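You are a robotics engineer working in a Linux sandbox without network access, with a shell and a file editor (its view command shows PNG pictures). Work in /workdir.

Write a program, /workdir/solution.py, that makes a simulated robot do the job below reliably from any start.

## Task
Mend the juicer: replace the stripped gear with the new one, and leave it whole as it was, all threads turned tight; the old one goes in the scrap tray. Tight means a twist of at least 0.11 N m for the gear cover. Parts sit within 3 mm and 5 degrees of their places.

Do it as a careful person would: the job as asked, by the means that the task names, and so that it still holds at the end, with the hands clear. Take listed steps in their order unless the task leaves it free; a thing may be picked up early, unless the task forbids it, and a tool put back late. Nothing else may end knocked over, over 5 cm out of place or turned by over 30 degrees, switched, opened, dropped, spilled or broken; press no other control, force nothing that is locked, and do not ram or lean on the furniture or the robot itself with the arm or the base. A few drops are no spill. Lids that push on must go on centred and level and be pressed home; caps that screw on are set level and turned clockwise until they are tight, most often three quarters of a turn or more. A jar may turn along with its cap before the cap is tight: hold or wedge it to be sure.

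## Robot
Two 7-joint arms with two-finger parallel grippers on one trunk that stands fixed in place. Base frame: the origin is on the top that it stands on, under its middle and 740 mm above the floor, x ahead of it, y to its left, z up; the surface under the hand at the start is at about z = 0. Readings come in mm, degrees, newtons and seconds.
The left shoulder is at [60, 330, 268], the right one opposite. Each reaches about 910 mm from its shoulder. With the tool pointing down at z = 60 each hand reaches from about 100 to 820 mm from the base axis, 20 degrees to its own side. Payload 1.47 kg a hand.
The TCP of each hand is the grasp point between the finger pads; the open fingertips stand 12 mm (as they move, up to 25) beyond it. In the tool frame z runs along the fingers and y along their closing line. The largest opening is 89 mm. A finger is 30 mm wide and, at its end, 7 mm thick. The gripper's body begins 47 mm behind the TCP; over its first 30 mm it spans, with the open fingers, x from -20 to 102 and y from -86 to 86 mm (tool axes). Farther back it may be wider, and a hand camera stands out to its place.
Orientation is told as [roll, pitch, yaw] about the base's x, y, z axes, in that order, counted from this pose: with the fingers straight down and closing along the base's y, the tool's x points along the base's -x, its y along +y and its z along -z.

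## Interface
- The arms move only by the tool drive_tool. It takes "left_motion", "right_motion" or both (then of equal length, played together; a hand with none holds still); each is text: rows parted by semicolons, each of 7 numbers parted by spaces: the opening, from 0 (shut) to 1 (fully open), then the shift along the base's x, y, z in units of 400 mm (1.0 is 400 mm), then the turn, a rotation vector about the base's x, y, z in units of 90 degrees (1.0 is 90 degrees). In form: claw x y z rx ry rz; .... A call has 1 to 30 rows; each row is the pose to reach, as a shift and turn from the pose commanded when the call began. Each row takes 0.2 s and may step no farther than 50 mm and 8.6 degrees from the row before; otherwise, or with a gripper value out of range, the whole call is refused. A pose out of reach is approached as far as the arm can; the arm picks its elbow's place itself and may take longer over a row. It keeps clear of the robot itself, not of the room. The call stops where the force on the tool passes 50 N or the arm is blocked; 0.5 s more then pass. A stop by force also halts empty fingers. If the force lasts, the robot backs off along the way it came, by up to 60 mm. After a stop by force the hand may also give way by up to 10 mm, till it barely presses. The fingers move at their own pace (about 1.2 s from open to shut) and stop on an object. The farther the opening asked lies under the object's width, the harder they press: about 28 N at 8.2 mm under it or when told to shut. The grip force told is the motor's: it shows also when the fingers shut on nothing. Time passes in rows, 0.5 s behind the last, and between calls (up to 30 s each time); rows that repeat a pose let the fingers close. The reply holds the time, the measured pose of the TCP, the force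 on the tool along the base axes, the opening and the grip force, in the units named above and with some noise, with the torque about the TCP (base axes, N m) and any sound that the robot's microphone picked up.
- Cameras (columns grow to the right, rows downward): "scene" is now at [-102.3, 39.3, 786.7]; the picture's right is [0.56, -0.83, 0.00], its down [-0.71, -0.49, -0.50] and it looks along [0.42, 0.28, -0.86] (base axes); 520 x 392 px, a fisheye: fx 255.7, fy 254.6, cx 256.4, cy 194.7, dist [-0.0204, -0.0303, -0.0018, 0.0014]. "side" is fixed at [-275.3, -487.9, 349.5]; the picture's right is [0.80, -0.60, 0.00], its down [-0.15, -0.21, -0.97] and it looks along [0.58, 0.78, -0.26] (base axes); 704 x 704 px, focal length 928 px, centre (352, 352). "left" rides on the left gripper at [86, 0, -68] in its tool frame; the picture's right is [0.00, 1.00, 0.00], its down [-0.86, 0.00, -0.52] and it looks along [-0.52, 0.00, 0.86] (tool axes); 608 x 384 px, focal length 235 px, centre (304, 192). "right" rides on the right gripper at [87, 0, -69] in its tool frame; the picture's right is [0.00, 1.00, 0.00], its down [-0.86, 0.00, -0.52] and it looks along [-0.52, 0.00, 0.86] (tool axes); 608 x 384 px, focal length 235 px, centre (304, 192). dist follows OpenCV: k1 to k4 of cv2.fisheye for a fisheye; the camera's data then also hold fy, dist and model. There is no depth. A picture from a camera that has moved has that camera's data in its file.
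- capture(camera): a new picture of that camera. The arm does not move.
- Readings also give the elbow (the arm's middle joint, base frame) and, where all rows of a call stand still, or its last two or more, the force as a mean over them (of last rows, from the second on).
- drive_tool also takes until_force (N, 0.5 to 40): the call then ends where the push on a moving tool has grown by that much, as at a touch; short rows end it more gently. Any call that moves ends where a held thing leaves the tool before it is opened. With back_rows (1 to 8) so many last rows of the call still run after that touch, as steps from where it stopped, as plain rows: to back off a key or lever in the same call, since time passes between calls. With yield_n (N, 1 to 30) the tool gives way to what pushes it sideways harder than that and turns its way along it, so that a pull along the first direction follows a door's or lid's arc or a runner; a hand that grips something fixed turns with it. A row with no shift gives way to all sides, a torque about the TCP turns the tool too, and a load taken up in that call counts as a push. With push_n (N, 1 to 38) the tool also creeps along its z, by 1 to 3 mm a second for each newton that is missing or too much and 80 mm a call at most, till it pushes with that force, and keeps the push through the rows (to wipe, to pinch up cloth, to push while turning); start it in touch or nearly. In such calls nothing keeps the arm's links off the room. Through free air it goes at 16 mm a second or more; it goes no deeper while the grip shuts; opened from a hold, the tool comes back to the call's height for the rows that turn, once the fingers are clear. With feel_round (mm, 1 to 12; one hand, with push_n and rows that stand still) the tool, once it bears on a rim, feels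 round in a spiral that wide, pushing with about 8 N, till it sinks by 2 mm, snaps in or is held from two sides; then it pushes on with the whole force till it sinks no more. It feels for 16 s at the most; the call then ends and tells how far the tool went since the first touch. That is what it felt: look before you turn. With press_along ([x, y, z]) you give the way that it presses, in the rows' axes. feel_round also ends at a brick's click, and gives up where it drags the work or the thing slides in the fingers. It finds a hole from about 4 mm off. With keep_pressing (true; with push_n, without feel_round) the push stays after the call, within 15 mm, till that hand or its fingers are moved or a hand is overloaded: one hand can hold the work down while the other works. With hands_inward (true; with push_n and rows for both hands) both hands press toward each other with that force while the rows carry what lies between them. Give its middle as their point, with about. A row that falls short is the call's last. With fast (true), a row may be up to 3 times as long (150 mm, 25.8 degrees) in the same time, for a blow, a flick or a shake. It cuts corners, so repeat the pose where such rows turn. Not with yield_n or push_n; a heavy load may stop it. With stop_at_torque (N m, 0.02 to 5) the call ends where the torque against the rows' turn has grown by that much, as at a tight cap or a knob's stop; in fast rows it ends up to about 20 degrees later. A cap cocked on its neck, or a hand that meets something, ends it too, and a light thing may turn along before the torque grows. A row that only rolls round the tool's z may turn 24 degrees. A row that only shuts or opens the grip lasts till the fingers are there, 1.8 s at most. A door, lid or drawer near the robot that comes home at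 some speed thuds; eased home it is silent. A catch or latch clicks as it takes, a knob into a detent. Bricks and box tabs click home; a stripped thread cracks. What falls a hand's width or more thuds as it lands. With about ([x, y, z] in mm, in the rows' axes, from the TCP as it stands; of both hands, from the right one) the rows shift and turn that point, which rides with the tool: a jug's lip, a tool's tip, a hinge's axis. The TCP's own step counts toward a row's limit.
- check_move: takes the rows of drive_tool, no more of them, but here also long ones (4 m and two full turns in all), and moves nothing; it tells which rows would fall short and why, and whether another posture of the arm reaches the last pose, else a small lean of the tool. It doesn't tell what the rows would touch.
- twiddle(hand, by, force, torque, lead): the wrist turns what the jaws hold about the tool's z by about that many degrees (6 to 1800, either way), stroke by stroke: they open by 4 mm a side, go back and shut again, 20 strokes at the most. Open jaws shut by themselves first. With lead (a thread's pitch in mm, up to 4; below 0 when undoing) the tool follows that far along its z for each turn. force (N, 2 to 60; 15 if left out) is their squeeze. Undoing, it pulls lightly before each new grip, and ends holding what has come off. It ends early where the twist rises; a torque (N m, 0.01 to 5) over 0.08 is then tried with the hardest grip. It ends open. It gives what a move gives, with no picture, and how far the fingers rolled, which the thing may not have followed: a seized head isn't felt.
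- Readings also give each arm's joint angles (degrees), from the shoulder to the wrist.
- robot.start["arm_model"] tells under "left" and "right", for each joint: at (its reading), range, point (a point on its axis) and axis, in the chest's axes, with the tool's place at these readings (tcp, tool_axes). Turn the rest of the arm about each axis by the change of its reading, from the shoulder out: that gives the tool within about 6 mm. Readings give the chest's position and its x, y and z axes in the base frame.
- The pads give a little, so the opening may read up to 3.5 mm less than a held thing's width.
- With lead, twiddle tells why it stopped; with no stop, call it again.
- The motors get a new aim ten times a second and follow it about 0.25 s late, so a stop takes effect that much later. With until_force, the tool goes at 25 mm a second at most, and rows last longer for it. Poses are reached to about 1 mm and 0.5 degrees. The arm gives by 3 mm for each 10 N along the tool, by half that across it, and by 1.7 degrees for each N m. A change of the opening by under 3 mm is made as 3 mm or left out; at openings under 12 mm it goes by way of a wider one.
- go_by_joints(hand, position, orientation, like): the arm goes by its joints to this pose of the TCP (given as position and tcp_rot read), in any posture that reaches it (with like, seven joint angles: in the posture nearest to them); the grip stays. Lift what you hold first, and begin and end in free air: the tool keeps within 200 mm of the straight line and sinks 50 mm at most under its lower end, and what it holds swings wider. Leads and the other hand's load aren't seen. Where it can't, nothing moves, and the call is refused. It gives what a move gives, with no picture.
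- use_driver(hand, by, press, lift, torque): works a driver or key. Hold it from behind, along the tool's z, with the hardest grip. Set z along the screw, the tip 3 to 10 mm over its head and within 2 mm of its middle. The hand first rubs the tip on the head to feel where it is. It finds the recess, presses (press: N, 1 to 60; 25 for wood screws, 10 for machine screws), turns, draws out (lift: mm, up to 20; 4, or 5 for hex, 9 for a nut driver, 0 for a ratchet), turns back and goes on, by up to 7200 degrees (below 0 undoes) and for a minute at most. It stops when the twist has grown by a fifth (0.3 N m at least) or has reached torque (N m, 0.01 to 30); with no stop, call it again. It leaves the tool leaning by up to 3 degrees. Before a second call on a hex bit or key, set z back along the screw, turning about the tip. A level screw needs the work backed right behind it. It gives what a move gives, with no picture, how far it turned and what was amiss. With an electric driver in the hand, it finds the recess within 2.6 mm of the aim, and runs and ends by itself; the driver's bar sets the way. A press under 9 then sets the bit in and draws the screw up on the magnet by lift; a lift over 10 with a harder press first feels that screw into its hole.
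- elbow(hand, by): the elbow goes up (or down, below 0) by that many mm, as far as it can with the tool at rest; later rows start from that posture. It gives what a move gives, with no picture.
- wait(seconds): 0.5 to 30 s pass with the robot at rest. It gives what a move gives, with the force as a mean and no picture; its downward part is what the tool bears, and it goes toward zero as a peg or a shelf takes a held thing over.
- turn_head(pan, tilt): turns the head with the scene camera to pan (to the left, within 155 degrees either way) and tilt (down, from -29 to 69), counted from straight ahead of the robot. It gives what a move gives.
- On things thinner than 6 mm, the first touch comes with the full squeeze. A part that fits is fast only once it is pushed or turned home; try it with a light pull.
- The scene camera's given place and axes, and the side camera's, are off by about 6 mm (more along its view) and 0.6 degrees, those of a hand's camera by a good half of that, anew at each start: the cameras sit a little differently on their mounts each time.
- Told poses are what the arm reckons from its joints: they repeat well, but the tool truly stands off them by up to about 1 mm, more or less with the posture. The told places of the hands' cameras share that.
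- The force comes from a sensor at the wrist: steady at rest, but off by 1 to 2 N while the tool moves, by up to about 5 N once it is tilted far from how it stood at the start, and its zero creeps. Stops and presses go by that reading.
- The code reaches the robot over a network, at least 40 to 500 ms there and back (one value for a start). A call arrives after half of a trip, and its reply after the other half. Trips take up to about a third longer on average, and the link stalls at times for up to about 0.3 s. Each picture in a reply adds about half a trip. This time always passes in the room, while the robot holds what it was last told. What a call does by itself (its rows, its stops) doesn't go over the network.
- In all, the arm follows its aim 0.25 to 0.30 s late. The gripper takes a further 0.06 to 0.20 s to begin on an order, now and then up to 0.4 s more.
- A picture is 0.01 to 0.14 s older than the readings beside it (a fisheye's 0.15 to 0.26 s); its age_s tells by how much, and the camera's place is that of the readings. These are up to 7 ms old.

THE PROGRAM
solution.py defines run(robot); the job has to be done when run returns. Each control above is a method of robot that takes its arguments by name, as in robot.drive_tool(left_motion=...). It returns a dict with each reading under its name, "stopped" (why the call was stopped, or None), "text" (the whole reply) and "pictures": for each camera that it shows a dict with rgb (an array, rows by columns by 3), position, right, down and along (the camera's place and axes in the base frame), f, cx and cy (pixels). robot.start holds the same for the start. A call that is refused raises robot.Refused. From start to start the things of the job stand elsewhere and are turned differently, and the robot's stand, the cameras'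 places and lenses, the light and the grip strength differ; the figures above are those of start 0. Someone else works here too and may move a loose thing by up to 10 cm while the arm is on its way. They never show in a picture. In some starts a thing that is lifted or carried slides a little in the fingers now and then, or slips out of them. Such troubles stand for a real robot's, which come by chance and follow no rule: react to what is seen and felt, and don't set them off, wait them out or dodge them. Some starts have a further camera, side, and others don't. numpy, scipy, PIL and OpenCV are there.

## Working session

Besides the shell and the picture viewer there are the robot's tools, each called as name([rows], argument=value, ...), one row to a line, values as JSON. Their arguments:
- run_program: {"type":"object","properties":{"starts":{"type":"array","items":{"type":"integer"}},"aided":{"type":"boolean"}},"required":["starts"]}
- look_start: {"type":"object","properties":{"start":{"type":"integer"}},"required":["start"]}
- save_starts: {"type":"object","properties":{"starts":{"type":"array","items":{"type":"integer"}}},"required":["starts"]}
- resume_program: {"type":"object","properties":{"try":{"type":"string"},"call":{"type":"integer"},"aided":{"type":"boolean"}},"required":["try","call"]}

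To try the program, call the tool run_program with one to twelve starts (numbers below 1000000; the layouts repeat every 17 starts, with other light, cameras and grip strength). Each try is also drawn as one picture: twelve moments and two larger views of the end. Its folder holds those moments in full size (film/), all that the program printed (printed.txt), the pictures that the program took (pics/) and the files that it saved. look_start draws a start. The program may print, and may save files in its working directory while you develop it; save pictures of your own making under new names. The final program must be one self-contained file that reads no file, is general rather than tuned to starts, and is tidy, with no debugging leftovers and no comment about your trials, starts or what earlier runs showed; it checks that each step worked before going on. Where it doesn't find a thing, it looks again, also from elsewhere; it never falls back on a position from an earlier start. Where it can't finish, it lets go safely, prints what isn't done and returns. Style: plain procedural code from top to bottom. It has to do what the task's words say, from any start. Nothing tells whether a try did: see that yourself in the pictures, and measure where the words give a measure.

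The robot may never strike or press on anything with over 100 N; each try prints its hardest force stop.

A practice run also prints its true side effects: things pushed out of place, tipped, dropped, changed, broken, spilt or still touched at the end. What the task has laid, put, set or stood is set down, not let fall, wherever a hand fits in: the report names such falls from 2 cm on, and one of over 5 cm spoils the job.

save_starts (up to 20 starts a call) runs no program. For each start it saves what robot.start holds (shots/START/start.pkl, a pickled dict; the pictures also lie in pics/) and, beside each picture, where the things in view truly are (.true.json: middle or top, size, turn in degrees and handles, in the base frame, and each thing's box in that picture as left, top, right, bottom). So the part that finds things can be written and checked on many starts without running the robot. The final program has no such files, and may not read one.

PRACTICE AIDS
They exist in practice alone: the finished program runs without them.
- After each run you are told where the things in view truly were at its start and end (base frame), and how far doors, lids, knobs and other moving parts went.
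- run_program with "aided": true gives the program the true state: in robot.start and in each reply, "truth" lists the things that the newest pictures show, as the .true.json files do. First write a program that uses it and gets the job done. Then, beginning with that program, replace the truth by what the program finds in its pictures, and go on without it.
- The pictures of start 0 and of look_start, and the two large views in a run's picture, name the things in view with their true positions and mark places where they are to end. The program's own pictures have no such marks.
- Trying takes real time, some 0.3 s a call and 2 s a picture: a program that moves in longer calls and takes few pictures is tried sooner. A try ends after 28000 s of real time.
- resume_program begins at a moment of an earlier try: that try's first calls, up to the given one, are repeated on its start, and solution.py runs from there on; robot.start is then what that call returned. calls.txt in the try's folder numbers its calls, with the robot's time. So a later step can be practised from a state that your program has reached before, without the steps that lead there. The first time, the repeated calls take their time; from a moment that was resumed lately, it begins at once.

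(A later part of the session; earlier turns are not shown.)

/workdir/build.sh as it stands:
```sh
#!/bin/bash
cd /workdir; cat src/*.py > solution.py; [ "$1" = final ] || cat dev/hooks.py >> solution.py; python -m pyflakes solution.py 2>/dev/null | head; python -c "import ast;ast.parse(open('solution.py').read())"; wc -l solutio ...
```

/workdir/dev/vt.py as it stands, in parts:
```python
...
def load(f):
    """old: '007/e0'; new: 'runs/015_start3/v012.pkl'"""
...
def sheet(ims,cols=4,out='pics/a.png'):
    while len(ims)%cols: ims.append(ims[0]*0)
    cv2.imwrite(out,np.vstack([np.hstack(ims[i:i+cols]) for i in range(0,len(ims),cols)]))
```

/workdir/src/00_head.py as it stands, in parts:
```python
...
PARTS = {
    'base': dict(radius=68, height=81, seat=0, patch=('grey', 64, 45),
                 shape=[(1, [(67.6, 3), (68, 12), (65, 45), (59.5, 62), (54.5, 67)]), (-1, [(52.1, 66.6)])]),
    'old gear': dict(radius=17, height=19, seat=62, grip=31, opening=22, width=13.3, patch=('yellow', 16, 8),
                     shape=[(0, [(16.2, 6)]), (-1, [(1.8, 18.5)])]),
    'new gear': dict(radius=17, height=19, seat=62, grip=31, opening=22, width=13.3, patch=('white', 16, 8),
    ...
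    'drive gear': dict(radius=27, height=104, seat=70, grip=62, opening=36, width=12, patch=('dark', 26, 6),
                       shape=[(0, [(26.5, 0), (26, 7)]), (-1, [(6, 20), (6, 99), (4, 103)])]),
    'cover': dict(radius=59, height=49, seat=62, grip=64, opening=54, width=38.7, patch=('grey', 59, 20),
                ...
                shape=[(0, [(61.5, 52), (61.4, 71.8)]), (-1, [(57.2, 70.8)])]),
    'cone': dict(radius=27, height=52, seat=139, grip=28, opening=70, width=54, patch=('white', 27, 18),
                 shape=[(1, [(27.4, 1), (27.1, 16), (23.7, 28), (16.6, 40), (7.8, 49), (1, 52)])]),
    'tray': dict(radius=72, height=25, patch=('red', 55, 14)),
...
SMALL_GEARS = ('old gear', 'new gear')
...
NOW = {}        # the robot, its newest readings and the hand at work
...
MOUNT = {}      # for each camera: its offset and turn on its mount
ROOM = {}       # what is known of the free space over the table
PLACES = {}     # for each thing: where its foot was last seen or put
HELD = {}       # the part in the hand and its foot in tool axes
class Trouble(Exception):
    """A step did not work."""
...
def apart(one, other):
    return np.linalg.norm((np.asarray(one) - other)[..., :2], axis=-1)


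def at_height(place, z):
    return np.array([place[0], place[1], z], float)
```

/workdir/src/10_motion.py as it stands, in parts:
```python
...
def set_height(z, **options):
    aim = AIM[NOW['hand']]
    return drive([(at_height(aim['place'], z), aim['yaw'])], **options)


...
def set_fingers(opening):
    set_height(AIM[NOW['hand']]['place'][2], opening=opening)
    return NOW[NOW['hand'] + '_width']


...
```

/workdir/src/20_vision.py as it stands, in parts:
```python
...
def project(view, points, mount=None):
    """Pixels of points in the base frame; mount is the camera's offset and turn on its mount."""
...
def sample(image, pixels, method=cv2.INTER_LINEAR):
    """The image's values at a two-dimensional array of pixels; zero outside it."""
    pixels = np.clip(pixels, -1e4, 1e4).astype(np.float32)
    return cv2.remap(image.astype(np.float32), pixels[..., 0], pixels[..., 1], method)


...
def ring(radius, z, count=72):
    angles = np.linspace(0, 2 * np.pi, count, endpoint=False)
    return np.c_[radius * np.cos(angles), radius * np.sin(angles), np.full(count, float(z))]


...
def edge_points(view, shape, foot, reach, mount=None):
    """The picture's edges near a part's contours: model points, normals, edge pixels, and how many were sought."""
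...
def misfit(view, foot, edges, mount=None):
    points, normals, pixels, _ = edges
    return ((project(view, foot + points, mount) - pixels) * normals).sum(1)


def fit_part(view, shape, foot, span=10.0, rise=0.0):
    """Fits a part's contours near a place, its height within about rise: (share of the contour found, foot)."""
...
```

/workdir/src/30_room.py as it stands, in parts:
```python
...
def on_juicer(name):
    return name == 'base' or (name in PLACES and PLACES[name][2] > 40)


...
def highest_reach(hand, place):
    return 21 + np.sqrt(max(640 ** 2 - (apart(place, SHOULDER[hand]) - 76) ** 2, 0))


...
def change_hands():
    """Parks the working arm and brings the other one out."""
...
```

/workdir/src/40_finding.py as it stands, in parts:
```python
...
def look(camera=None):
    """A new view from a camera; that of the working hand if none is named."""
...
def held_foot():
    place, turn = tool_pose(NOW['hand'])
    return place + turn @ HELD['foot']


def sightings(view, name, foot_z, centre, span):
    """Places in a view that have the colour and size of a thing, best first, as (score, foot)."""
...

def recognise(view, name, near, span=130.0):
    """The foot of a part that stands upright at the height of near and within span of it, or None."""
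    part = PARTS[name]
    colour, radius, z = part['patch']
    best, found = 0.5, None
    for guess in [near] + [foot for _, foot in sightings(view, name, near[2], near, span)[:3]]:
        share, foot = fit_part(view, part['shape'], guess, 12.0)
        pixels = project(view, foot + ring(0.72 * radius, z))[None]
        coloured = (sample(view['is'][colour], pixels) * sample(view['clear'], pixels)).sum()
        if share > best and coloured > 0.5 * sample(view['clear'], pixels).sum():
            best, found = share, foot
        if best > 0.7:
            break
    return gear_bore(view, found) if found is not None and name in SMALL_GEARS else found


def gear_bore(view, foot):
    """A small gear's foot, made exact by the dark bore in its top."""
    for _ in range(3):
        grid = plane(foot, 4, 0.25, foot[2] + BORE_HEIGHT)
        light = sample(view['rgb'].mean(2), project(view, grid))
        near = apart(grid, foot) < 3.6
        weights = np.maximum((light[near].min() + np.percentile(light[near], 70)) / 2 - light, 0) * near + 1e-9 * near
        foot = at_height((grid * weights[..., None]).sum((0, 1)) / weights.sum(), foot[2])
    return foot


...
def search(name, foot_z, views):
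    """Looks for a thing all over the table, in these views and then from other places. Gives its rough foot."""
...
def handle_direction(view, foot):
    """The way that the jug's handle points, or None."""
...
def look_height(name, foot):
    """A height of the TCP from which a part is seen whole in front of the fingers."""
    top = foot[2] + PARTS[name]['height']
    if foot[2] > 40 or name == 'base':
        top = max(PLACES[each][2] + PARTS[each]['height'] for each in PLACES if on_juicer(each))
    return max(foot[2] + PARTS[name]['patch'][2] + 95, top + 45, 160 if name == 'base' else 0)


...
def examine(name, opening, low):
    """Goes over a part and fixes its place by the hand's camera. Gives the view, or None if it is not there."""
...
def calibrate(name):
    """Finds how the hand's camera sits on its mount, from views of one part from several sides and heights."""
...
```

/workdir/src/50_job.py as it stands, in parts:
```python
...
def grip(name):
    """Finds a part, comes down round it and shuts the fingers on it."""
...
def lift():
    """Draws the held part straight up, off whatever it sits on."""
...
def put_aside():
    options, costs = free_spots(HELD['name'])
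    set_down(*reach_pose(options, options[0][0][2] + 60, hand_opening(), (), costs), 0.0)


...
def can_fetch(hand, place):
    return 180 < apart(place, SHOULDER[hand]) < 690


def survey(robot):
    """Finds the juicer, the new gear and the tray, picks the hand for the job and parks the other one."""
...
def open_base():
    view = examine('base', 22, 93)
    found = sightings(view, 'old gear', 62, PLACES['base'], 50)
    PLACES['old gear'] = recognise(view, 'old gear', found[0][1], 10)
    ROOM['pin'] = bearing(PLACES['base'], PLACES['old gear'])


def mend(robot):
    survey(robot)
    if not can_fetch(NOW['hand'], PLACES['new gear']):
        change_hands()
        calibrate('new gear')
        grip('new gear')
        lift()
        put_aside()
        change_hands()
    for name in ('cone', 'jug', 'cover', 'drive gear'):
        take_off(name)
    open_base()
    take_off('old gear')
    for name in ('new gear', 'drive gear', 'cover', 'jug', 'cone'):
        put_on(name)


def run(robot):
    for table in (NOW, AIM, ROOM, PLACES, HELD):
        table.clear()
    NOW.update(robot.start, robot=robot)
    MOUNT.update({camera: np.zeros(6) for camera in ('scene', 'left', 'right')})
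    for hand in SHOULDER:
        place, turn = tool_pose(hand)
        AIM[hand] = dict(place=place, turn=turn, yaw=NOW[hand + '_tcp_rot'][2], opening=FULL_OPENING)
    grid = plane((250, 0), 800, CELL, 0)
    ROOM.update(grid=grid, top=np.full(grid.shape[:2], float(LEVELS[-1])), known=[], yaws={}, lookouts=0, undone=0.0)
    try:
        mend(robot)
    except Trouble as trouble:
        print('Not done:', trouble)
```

```bash
cd /workdir && ls runs/015_start*/ | head -150 | tr '\n' ' '; cat dev/t4.py; python - <<'E'
import pickle,glob
for f in sorted(glob.glob('runs/015_start*/v*.pkl')):
    d=pickle.load(open(f,'rb'))
    print(f[5:], d['camera'], '/'.join(s.split(' [')[0] for s in d['stack']), d['held'].get('name'))
E
```

```text
runs/015_start0/: calls.txt film film.png log.txt pics printed.txt solution.py top.pkl v000.pkl v001.pkl v002.pkl v003.pkl v004.pkl v005.pkl v006.pkl v007.pkl v008.pkl v009.pkl v010.pkl v011.pkl v012.pkl v013.pkl v014.pkl v015.pkl  runs/015_start16/: calls.txt film film.png log.txt pics printed.txt solution.py top.pkl v000.pkl v001.pkl v002.pkl v003.pkl v004.pkl v005.pkl v006.pkl v007.pkl v008.pkl v009.pkl v010.pkl v011.pkl v012.pkl v013.pkl v014.pkl v015.pkl v016.pkl v017.pkl v018.pkl v019.pkl v020.pkl v021.pkl v022.pkl v023.pkl v024.pkl v025.pkl v026.pkl  runs/015_start5/: calls.txt film film.png log.txt pics printed.txt solution.py top.pkl v000.pkl v001.pkl v002.pkl v003.pkl v004.pkl v005.pkl v006.pkl v007.pkl v008.pkl v009.pkl exec(open('dev/vt.py').read())
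ims=[]
for f,n in [('015_start5/v008','cone'),('015_start5/v009','cone'),('015_start0/v008','cone'),('015_start0/v009','cone'),('015_start16/v025','drive gear'),('015_start16/v026','drive gear'),('015_start16/v023','drive gear'),('015_start16/v024','drive gear')]:
    v=load('runs/'+f+'.pkl'); p=v['dev']['places'][n]; print(f,fit_part(v,PARTS[n]['shape'],p,3)); ims.append(draw(v,PARTS[n]['shape'],p))
sheet(ims)
015_start0/v000.pkl scene survey  None
015_start0/v001.pkl right survey /calibrate jug/examine jug 40 250.00 None
015_start0/v002.pkl right survey /calibrate jug None
015_start0/v003.pkl right survey /calibrate jug None
015_start0/v004.pkl right survey /calibrate jug None
015_start0/v005.pkl right survey /calibrate jug None
015_start0/v006.pkl right survey /calibrate jug None
015_start0/v007.pkl right survey  None
015_start0/v008.pkl right take_off cone/grip cone/examine cone 70 167.00 None
015_start0/v009.pkl right take_off cone/examine cone 70 28.00 None
015_start0/v010.pkl right take_off jug/grip jug/over_handle  None
015_start0/v011.pkl right take_off jug/examine jug 36 45.00 None
015_start0/v012.pkl right take_off cover/grip cover/examine cover 54 128.50 None
015_start0/v013.pkl right take_off cover/unscrew /regrip_cover -194.96 None
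015_start0/v014.pkl right take_off cover/unscrew /regrip_cover -194.96 None
015_start0/v015.pkl right take_off cover/unscrew /regrip_cover -194.96 None
015_start16/v000.pkl scene survey  None
015_start16/v001.pkl right survey /calibrate jug/examine jug 40 250.00 None
015_start16/v002.pkl right survey /calibrate jug None
015_start16/v003.pkl right survey /calibrate jug None
015_start16/v004.pkl right survey /calibrate jug None
015_start16/v005.pkl right survey /calibrate jug None
015_start16/v006.pkl right survey /calibrate jug None
015_start16/v007.pkl right survey  None
015_start16/v008.pkl right take_off cone/grip cone/examine cone 70 167.00 None
015_start16/v009.pkl right take_off cone/examine cone 70 28.00 None
015_start16/v010.pkl right take_off jug/grip jug/over_handle  None
015_start16/v011.pkl right take_off jug/examine jug 36 45.00 None
015_start16/v012.pkl right take_off cover/grip cover/examine cover 54 128.50 None
015_start16/v013.pkl right take_off cover/unscrew /regrip_cover -249.64 None
015_start16/v014.pkl right take_off cover/unscrew /regrip_cover -249.64 None
015_start16/v015.pkl right take_off cover/unscrew /regrip_cover -249.64 None
015_start16/v016.pkl right take_off cover/unscrew /regrip_cover -249.64 None
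015_start16/v017.pkl right take_off cover/examine cover 54 64.00 None
015_start16/v018.pkl right take_off drive gear/grip drive gear/examine drive gear 36 132.00 None
015_start16/v019.pkl right take_off drive gear/examine drive gear 36 62.00 None
015_start16/v020.pkl right take_off drive gear/examine drive gear 36 62.00 None
015_start16/v021.pkl right take_off drive gear/examine drive gear 36 62.00 None
015_start16/v022.pkl right take_off drive gear/examine drive gear 36 62.00 None
015_start16/v023.pkl right take_off drive gear/examine drive gear 36 62.00 None
015_start16/v024.pkl right take_off drive gear/examine drive gear 36 62.00 None
015_start16/v025.pkl right take_off drive gear/examine drive gear 36 62.00 None
015_start16/v026.pkl right take_off drive gear/examine drive gear 36 62.00 None
015_start5/v000.pkl scene survey  None
015_start5/v001.pkl left survey /calibrate jug/examine jug 40 250.00 None
015_start5/v002.pkl left survey /calibrate jug None
015_start5/v003.pkl left survey /calibrate jug None
015_start5/v004.pkl left survey /calibrate jug None
015_start5/v005.pkl left survey /calibrate jug None
015_start5/v006.pkl left survey /calibrate jug None
015_start5/v007.pkl left survey  None
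015_start5/v008.pkl left take_off cone/grip cone/examine cone 70 167.00 None
015_start5/v009.pkl left take_off cone/grip cone/examine cone 70 167.00 None
```

```bash
cd /workdir && python dev/t4.py
```

```text
015_start5/v008 (np.float64(0.4594594594594595), array([ 334.74276276, -194.78420401,  139.00002088]))
015_start5/v009 (np.float64(0.4489795918367347), array([ 334.66053301, -194.45253743,  139.00000583]))
015_start0/v008 (np.float64(0.8243243243243243), array([311.23247016, 191.3378483 , 138.99987968]))
015_start0/v009 (np.float64(0.9041095890410958), array([ 4.24887671e+02,  8.42429494e+01, -1.73398829e-04]))
015_start16/v025 (np.float64(0.4722222222222222), array([1.54919814e+02, 4.02652693e+01, 4.56479130e-04]))
015_start16/v026 (np.float64(0.6060606060606061), array([1.54982641e+02, 4.08824534e+01, 3.08290719e-04]))
015_start16/v023 (np.float64(0.4722222222222222), array([1.54950668e+02, 4.01704085e+01, 3.92664018e-04]))
015_start16/v024 (np.float64(0.6060606060606061), array([1.55048574e+02, 4.10782703e+01, 2.31625747e-04]))
```

View /workdir/pics/a.png

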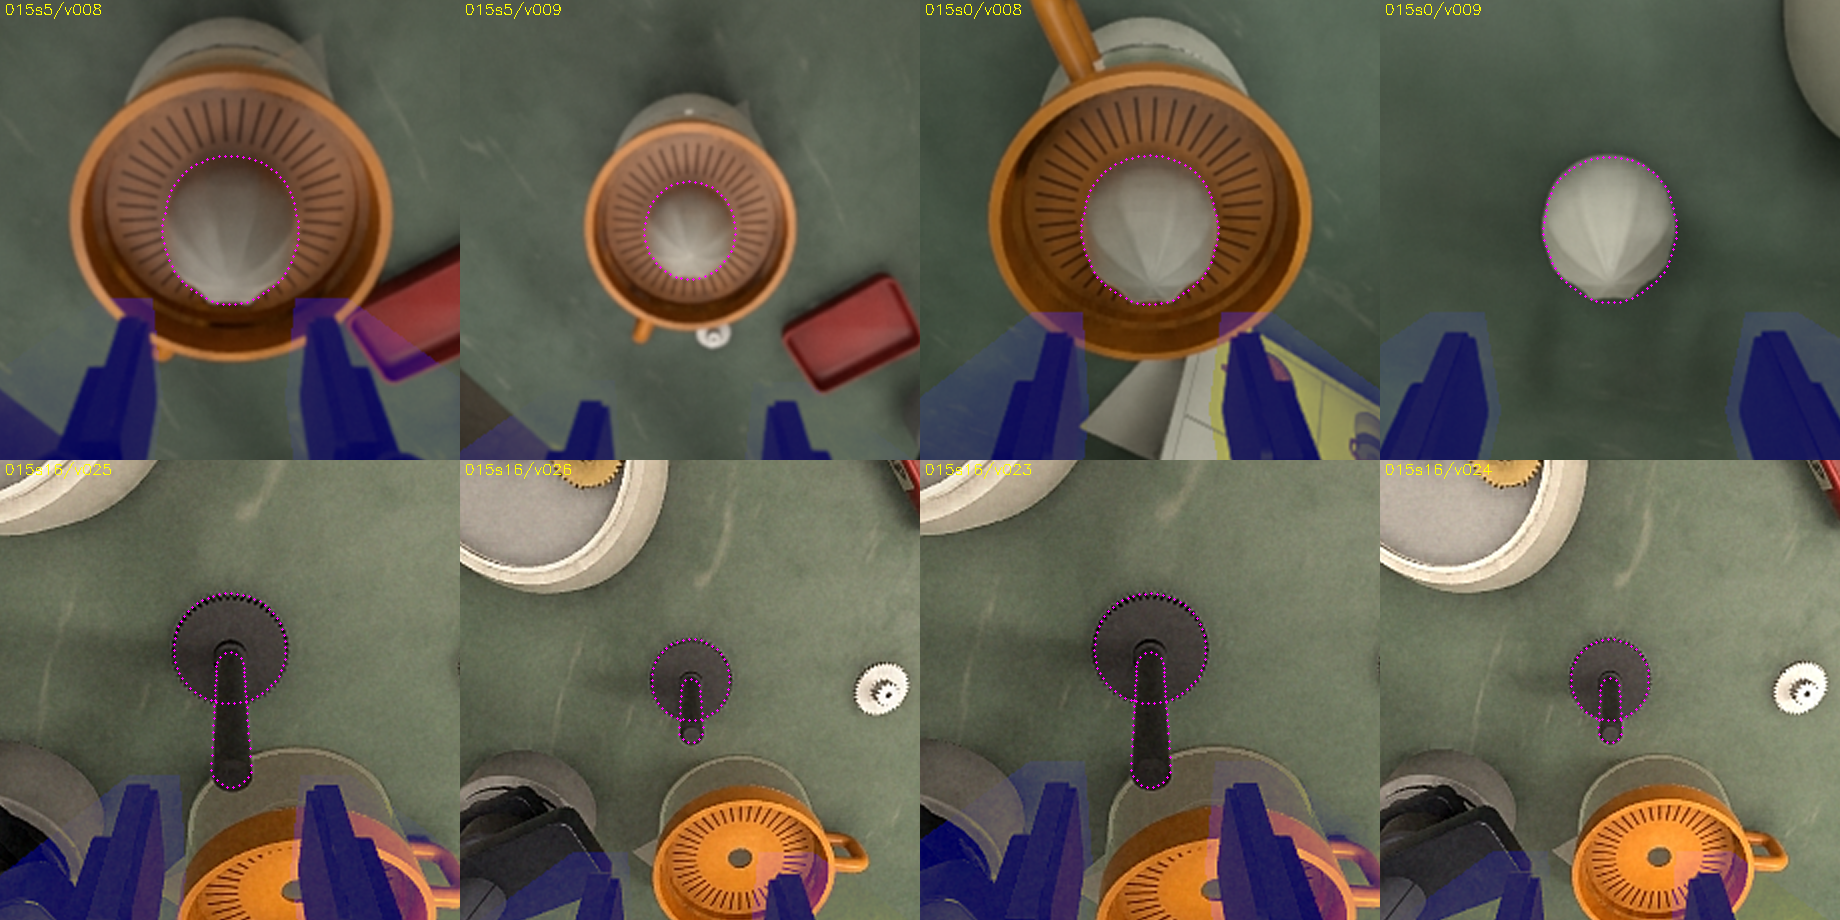

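```bash
cd /workdir && cat > dev/t5.py <<'E'
exec(open('dev/vt.py').read())
ims=[]
for f,n in [('015_start16/v018','drive gear'),('015_start16/v025','drive gear')]:
    v=load('runs/'+f+'.pkl'); p=v['dev']['places'][n]
    im=np.clip((v['rgb']/255)**0.6*300,0,255)[:,:,::-1].astype(np.uint8)
    u=project(v,p+[0,0,50]); im=cv2.getRectSubPix(im,(110,140),(float(u[0]),float(u[1])))
    ims.append(cv2.resize(im,None,fx=7,fy=7,interpolation=cv2.INTER_CUBIC))
    print(v['truth']['drive gear'])
sheet(ims,2)
E
python dev/t5.py
```

```text
{'name': 'drive gear', 'centre': [133.0, 186.0, 122.0], 'size': [53.0, 53.0, 104.0], 'yaw': -30.0, 'tilt': 0, 'foot_top_z': [70.0, 174.0]}
{'name': 'drive gear', 'centre': [155.0, 40.0, 52.0], 'size': [53.0, 53.0, 104.0], 'yaw': -30.0, 'tilt': 0, 'foot_top_z': [0.0, 104.0]}
```

View /workdir/pics/a.png

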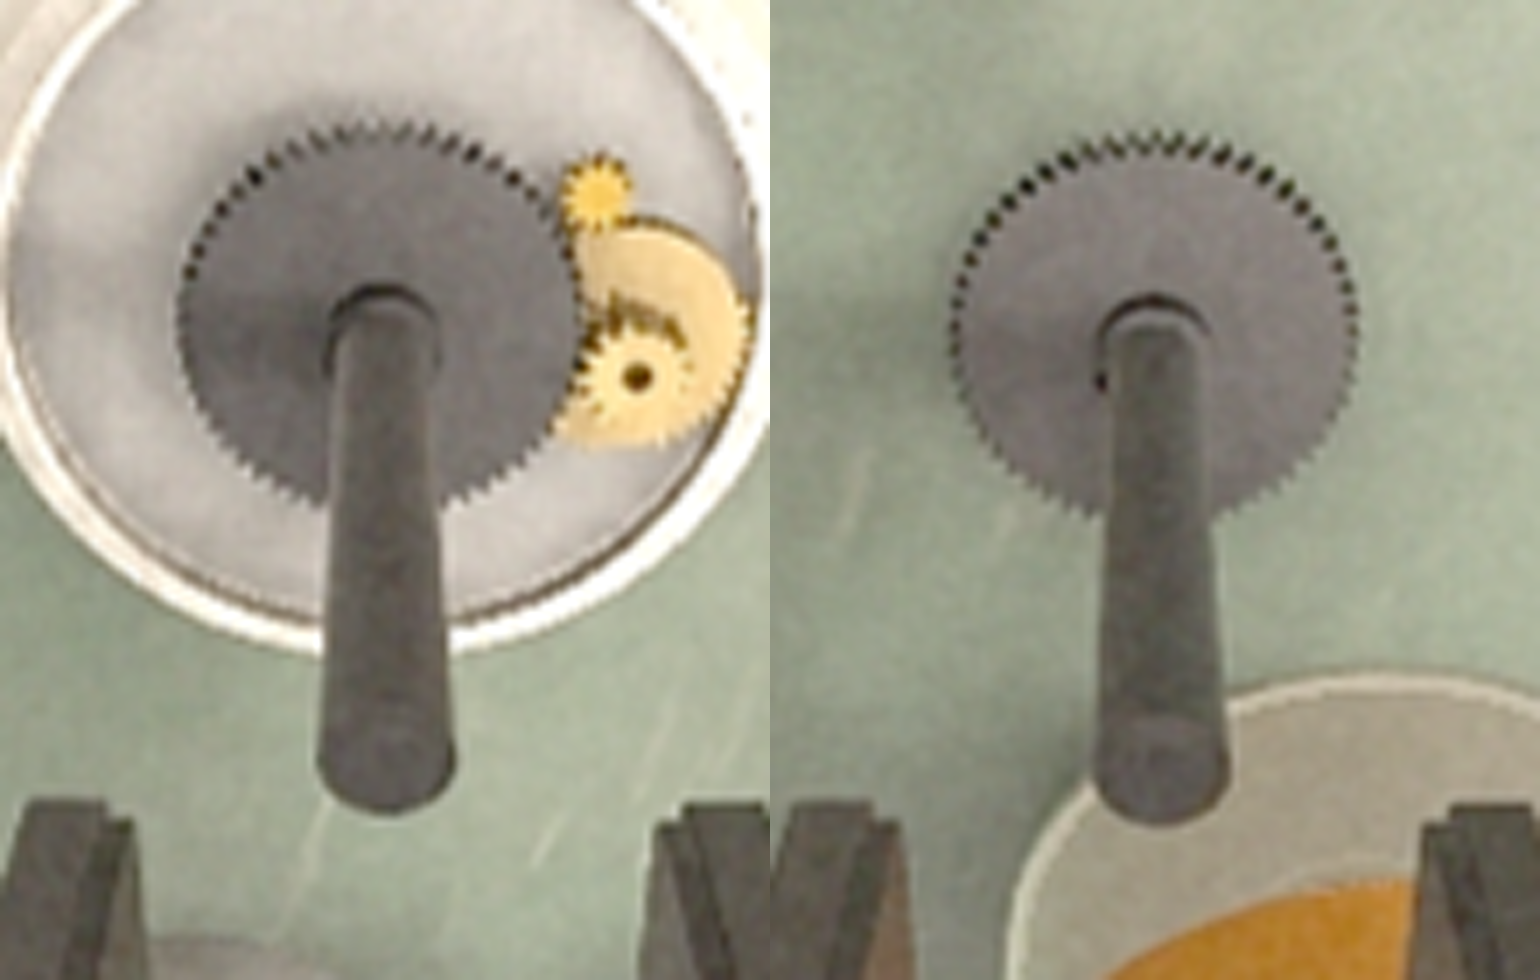

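```bash
cd /workdir && cat > dev/t5.py <<'E'
exec(open('dev/vt.py').read())
vs=[load('runs/015_start16/v%03d.pkl'%i) for i in (18,19,20,21,22)]
def shp(x): return [(0,[(x[0],x[1]),(x[0],7)]),(-1,[(x[2],14),(x[2],x[3]),(x[4],104)])]
from scipy.optimize import minimize
def cost(x,pr=False):
    tot=0
    for v in vs:
        p=v['dev']['places']['drive gear']
        s,f=fit_part(v,shp(x),p,1.6)
        e=edge_points(v,shp(x),f,2.0); m=misfit(v,f,e)
        tot+=np.minimum(abs(m),1.5).mean()
        if pr:
            sh=np.hypot(*e[0][:,:2].T)<10
            print(round(s,2),f.round(1),'disc',np.percentile(m[~sh],[10,50,90]).round(2),'shaft',np.percentile(m[sh],[10,50,90]).round(2),len(m),e[3])
    return tot
x=[26,0,6,99,4]; print(cost(x,True))
for x in ([25.7,1,6.3,100,4],[25.7,3,6.5,100,4],[25.5,5,6.5,101,4]): print(x,cost(x,True))
E
python dev/t5.py
```

```text
0.43 [133.  187.1  70. ] disc [-1.53 -0.96 -0.15] shaft [-1.23  0.45  1.79] 102 110
0.45 [155.   40.4   0. ] disc [-1.95 -1.19 -0.31] shaft [-0.53  0.53  1.4 ] 108 110
0.51 [154.9  40.4   0. ] disc [-1.6  -1.2  -0.34] shaft [-0.5   0.5   1.43] 66 67
0.44 [155.   40.6   0. ] disc [-1.75 -1.27 -0.34] shaft [-1.03  0.44  1.54] 109 110
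0.48 [154.8  40.4   0. ] disc [-1.42 -1.19 -0.29] shaft [-0.48  0.21  1.14] 66 67
4.484570703613533
0.36 [133.1 187.   70. ] disc [-1.95 -1.3  -0.49] shaft [-0.59  0.87  2.15] 104 111
0.43 [155.   40.1   0. ] disc [-1.98 -1.32  0.02] shaft [-0.18  1.02  1.76] 97 110
0.41 [154.8  40.7   0. ] disc [-1.8  -1.49 -0.57] shaft [-0.26  0.66  1.94] 65 66
0.35 [154.5  40.4   0. ] disc [-2.14 -1.47 -0.19] shaft [-0.43  0.65  2.01] 101 110
0.47 [154.9  40.4   0. ] disc [-1.77 -1.39 -0.46] shaft [-0.2   0.36  1.45] 65 66
[25.7, 1, 6.3, 100, 4] 5.068969727495234
0.33 [133.4 186.8  70. ] disc [-2.16 -1.47 -0.32] shaft [-0.63  0.78  2.  ] 93 111
0.31 [154.8  40.1  -0. ] disc [-2.18 -1.17 -0.11] shaft [0.15 1.15 2.01] 89 111
0.36 [154.7  40.7   0. ] disc [-2.02 -1.58 -0.52] shaft [-0.11  0.66  1.86] 64 67
0.45 [154.2  40.6   0. ] disc [-2.04 -1.11 -0.07] shaft [-0.75  0.29  2.12] 87 110
0.43 [154.8  40.6   0. ] disc [-1.76 -1.46 -0.47] shaft [0.13 0.69 1.68] 66 67
[25.7, 3, 6.5, 100, 4] 5.066206818977432
0.44 [133.3 186.8  70. ] disc [-2.34 -1.58 -0.44] shaft [-0.05  0.9   2.08] 84 111
0.35 [155.1  40.6   0. ] disc [-1.99 -1.04 -0.16] shaft [0.22 1.17 1.99] 89 110
0.4 [154.1  40.2   0. ] disc [-2.07 -1.03 -0.07] shaft [-0.15  0.53  1.94] 51 67
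0.45 [154.5  40.8   0. ] disc [-2.08 -1.08 -0.23] shaft [0.01 0.79 1.94] 86 110
0.36 [154.7  40.7   0. ] disc [-2.05 -1.62 -0.56] shaft [0.19 0.69 1.82] 64 67
[25.5, 5, 6.5, 101, 4] 5.104191937910346
```

```bash
cd /workdir && sed -i 's/^for x in .*/for x in ([27.4,0,5.6,99,4],[27.4,2,5.6,97,3],[27.6,3,5.5,96,3]): print(x,cost(x,True))/; s/^x=\[26.*//' dev/t5.py && python dev/t5.py
```

```text
0.6 [133.1 186.9  70. ] disc [-0.13  0.39  1.2 ] shaft [-1.1  -0.02  1.41] 107 113
0.73 [154.9  40.5  -0. ] disc [-0.38  0.24  0.96] shaft [-0.97 -0.05  1.07] 111 113
0.85 [155.1  40.9   0. ] disc [-0.4  -0.01  0.45] shaft [-1.22  0.12  0.94] 64 68
0.76 [154.9  40.6   0. ] disc [-0.24  0.14  0.99] shaft [-1.11 -0.1   1.04] 107 112
0.85 [155.   40.8   0. ] disc [-0.26  0.02  0.56] shaft [-1.24 -0.1   0.89] 66 68
[27.4, 0, 5.6, 99, 4] 2.472950232299461
0.6 [133.2 187.1  70. ] disc [-0.15  0.26  1.05] shaft [-1.14 -0.03  1.46] 101 111
0.76 [155.   40.9  -0. ] disc [-0.32  0.07  0.77] shaft [-0.34  0.04  1.11] 102 111
0.84 [155.2  41.1   0. ] disc [-0.4  -0.02  0.3 ] shaft [-1.2   0.25  1.16] 63 67
0.75 [155.1  40.9   0. ] disc [-0.23  0.04  0.81] shaft [-0.43 -0.06  1.14] 102 111
0.85 [155.1  41.    0. ] disc [-0.29 -0.02  0.45] shaft [-1.24  0.13  0.84] 64 67
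[27.4, 2, 5.6, 97, 3] 2.2327471321941132
0.59 [133.3 187.1  70. ] disc [-0.14  0.4   1.14] shaft [-1.42 -0.1   1.32] 98 111
0.8 [155.1  41.   -0. ] disc [-0.06  0.21  0.85] shaft [-0.69 -0.11  1.08] 103 111
0.82 [155.2  41.2  -0. ] disc [-0.27  0.08  0.43] shaft [-0.92  0.19  1.06] 62 67
0.74 [155.1  40.9   0. ] disc [-0.1   0.19  0.94] shaft [-1.42 -0.19  1.01] 102 111
0.84 [155.1  41.    0. ] disc [-0.14  0.08  0.57] shaft [-0.95  0.12  0.84] 63 67
[27.6, 3, 5.5, 96, 3] 2.3001568167715605
```

```bash
cd /workdir && python - <<'E'
import re
def sub(f,a,b,n=1):
    s=open(f).read(); assert s.count(a)>=1,(f,a); open(f,'w').write(s.replace(a,b) if n==0 else s.replace(a,b,n))
sub('src/00_head.py',"shape=[(0, [(26.5, 0), (26, 7)]), (-1, [(6, 20), (6, 99), (4, 103)])])","shape=[(0, [(27.3, 2), (27.3, 7)]), (-1, [(5.6, 14), (5.6, 98), (3, 104)])])")
sub('src/00_head.py',"patch=('white', 27, 18),\n                 shape=[(1, [(27.4, 1)","patch=('grey', 27, 18),\n                 shape=[(0, [(27.4, 1)")
E
cat > dev/t6.py <<'E'
# re-run recognition on all saved views where the stack names a part
exec(open('dev/vt.py').read())
TRUE = {'base': 'juicer base', 'old gear': 'stripped gear', 'new gear': 'new gear', 'drive gear': 'drive gear', 'cover': 'gear cover', 'jug': 'strainer', 'cone': 'juicing cone', 'tray': 'scrap tray'}
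for f in sorted(sum([glob.glob('runs/%s/v*.pkl'%a) for a in sys.argv[1:]],[])):
    v=load(f); st=v['dev']['stack']
    if not st or not st[-1].startswith('examine'): continue
    n=next(k for k in PARTS if st[-1].startswith('examine '+k))
    p=v['dev']['places'][n]; s,foot=fit_part(v,PARTS[n]['shape'],p,12.)
    colour,radius,z=PARTS[n]['patch']; px=project(v,foot+ring(.72*radius,z))[None]
    col=(sample(v['is'][colour],px)*sample(v['clear'],px)).sum()/max(sample(v['clear'],px).sum(),1)
    t=v['truth'].get(TRUE[n]); print(v['name'],n,'%.2f col %.2f'%(s,col),(foot[:2]-t['centre'][:2]).round(1) if t else None)
E
python dev/t6.py '015_start*'
```

```text
015s0/v001 jug 0.54 col 1.00 [6.3 2.8]
015s0/v008 cone 0.88 col 1.00 [ 1.2 -0.6]
015s0/v009 cone 0.90 col 1.00 [-0.1 -0.8]
015s0/v011 jug 0.93 col 0.92 [0.9 0.4]
015s0/v012 cover 0.81 col 1.00 [ 1.3 -0.4]
015s16/v001 jug 0.51 col 0.69 [-2.2  1.3]
015s16/v008 cone 0.78 col 1.00 [-0.2  0.2]
015s16/v009 cone 0.71 col 1.00 [0.2 0. ]
015s16/v011 jug 0.94 col 1.00 [-0.3 -0.1]
015s16/v012 cover 0.87 col 1.00 [-0.4  0.2]
015s16/v017 cover 0.95 col 1.00 [-0.6  0.3]
015s16/v018 drive gear 0.62 col 1.00 [0.2 1.1]
015s16/v019 drive gear 0.79 col 0.98 [0.1 1. ]
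015s16/v020 drive gear 0.85 col 1.00 [0.2 1.1]
015s16/v021 drive gear 0.77 col 0.98 [0.1 1. ]
015s16/v022 drive gear 0.85 col 0.98 [0.1 1. ]
015s16/v023 drive gear 0.80 col 0.98 [0.1 0.8]
015s16/v024 drive gear 0.82 col 1.00 [0.2 1.2]
015s16/v025 drive gear 0.80 col 1.00 [0.1 0.8]
015s16/v026 drive gear 0.84 col 1.00 [0.2 1.2]
015s5/v001 jug 0.75 col 1.00 [1.5 0.4]
015s5/v008 cone 0.82 col 1.00 [-0.2 -0.6]
015s5/v009 cone 0.88 col 1.00 [-0.3 -0.1]
```

```bash
cd /workdir && python - <<'E'
def sub(f,a,b,n=1):
    s=open(f).read(); assert s.count(a)>=1,(f,a); open(f,'w').write(s.replace(a,b) if n==0 else s.replace(a,b,n))
f='src/40_finding.py'
s=open(f).read()
a=s.index('def recognise'); b=s.index('def gear_bore')
s=s[:a]+'''def recognise(view, name, near, span=130.0, heights=None):
    """The foot of a part that stands upright within span of near, at its height or one of these; or None."""
    part = PARTS[name]
    colour, radius, z = part['patch']
    best, found = 0.45, None
    for height in heights or [near[2]]:
        for guess in [at_height(near, height)] + [foot for _, foot in sightings(view, name, height, near, span)[:3]]:
            share, foot = fit_part(view, part['shape'], guess, 12.0, 2.0 if MOUNT[view['camera']].any() else 9.0)
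            pixels = project(view, foot + ring(0.72 * radius, z))[None]
            coloured = (sample(view['is'][colour], pixels) * sample(view['clear'], pixels)).sum()
            if share > best and coloured > 0.5 * sample(view['clear'], pixels).sum():
                best, found = share, fit_part(view, part['shape'], at_height(foot, height), 3.0)[1]
            if best > 0.7:
                break
    return gear_bore(view, found) if found is not None and name in SMALL_GEARS else found


'''+s[b:]
open(f,'w').write(s)
f='src/50_job.py'
s=open(f).read()
a=s.index('def mend(robot)'); b=s.index('def run(robot)')
s=s[:a]+'''def find_again(name, near):
    """Looks for a part that is not where it was thought to be."""
    hand = NOW['hand']
    heights = [0.0]
    if apart(near, PLACES['base']) < 130:
        heights.append(PARTS[name]['seat'] + (4.5 if name == 'cover' else 0))
    high = min(330, highest_reach(hand, near))
    set_height(high)
    foot = recognise(look(), name, near, 220, heights)
    if foot is None:
        del PLACES[name]
        foot = search(name, 0, [look('scene')])
    PLACES[name] = foot
    if name == 'jug':
        if examine(name, 36, look_height(name, foot)) is None:
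            raise Trouble('the jug is lost')
        ROOM['handle'] = handle_direction(look(), PLACES['jug'])


def recover(name):
    """After a mishap with a part: frees the hand and finds the part again."""
    near = held_foot() if HELD else PLACES[name]
    if HELD and abs(NOW[NOW['hand'] + '_width'] - PARTS[name]['width']) < 3.5:
        lift()
        put_aside()
        return
    HELD.clear()
    set_fingers(PARTS[name]['opening'])
    find_again(name, near)


def mend(robot):
    survey(robot)
    if not can_fetch(NOW['hand'], PLACES['new gear']):
        change_hands()
        calibrate('new gear')
        grip('new gear')
        lift()
        put_aside()
        change_hands()
    steps = [(take_off, name) for name in ('cone', 'jug', 'cover', 'drive gear', 'old gear')]
    steps += [(put_on, name) for name in ('new gear', 'drive gear', 'cover', 'jug', 'cone')]
    for step, name in steps:
        if name == 'old gear':
            open_base()
        for tries in range(4):
            try:
                if step is put_on or on_juicer(name) or name == 'old gear':
                    step(name)
                break
            except Trouble:
                if tries == 3:
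                    raise
                recover(name)


'''+s[b:]
open(f,'w').write(s)
E
./build.sh
```

```text
1319 solution.py
```

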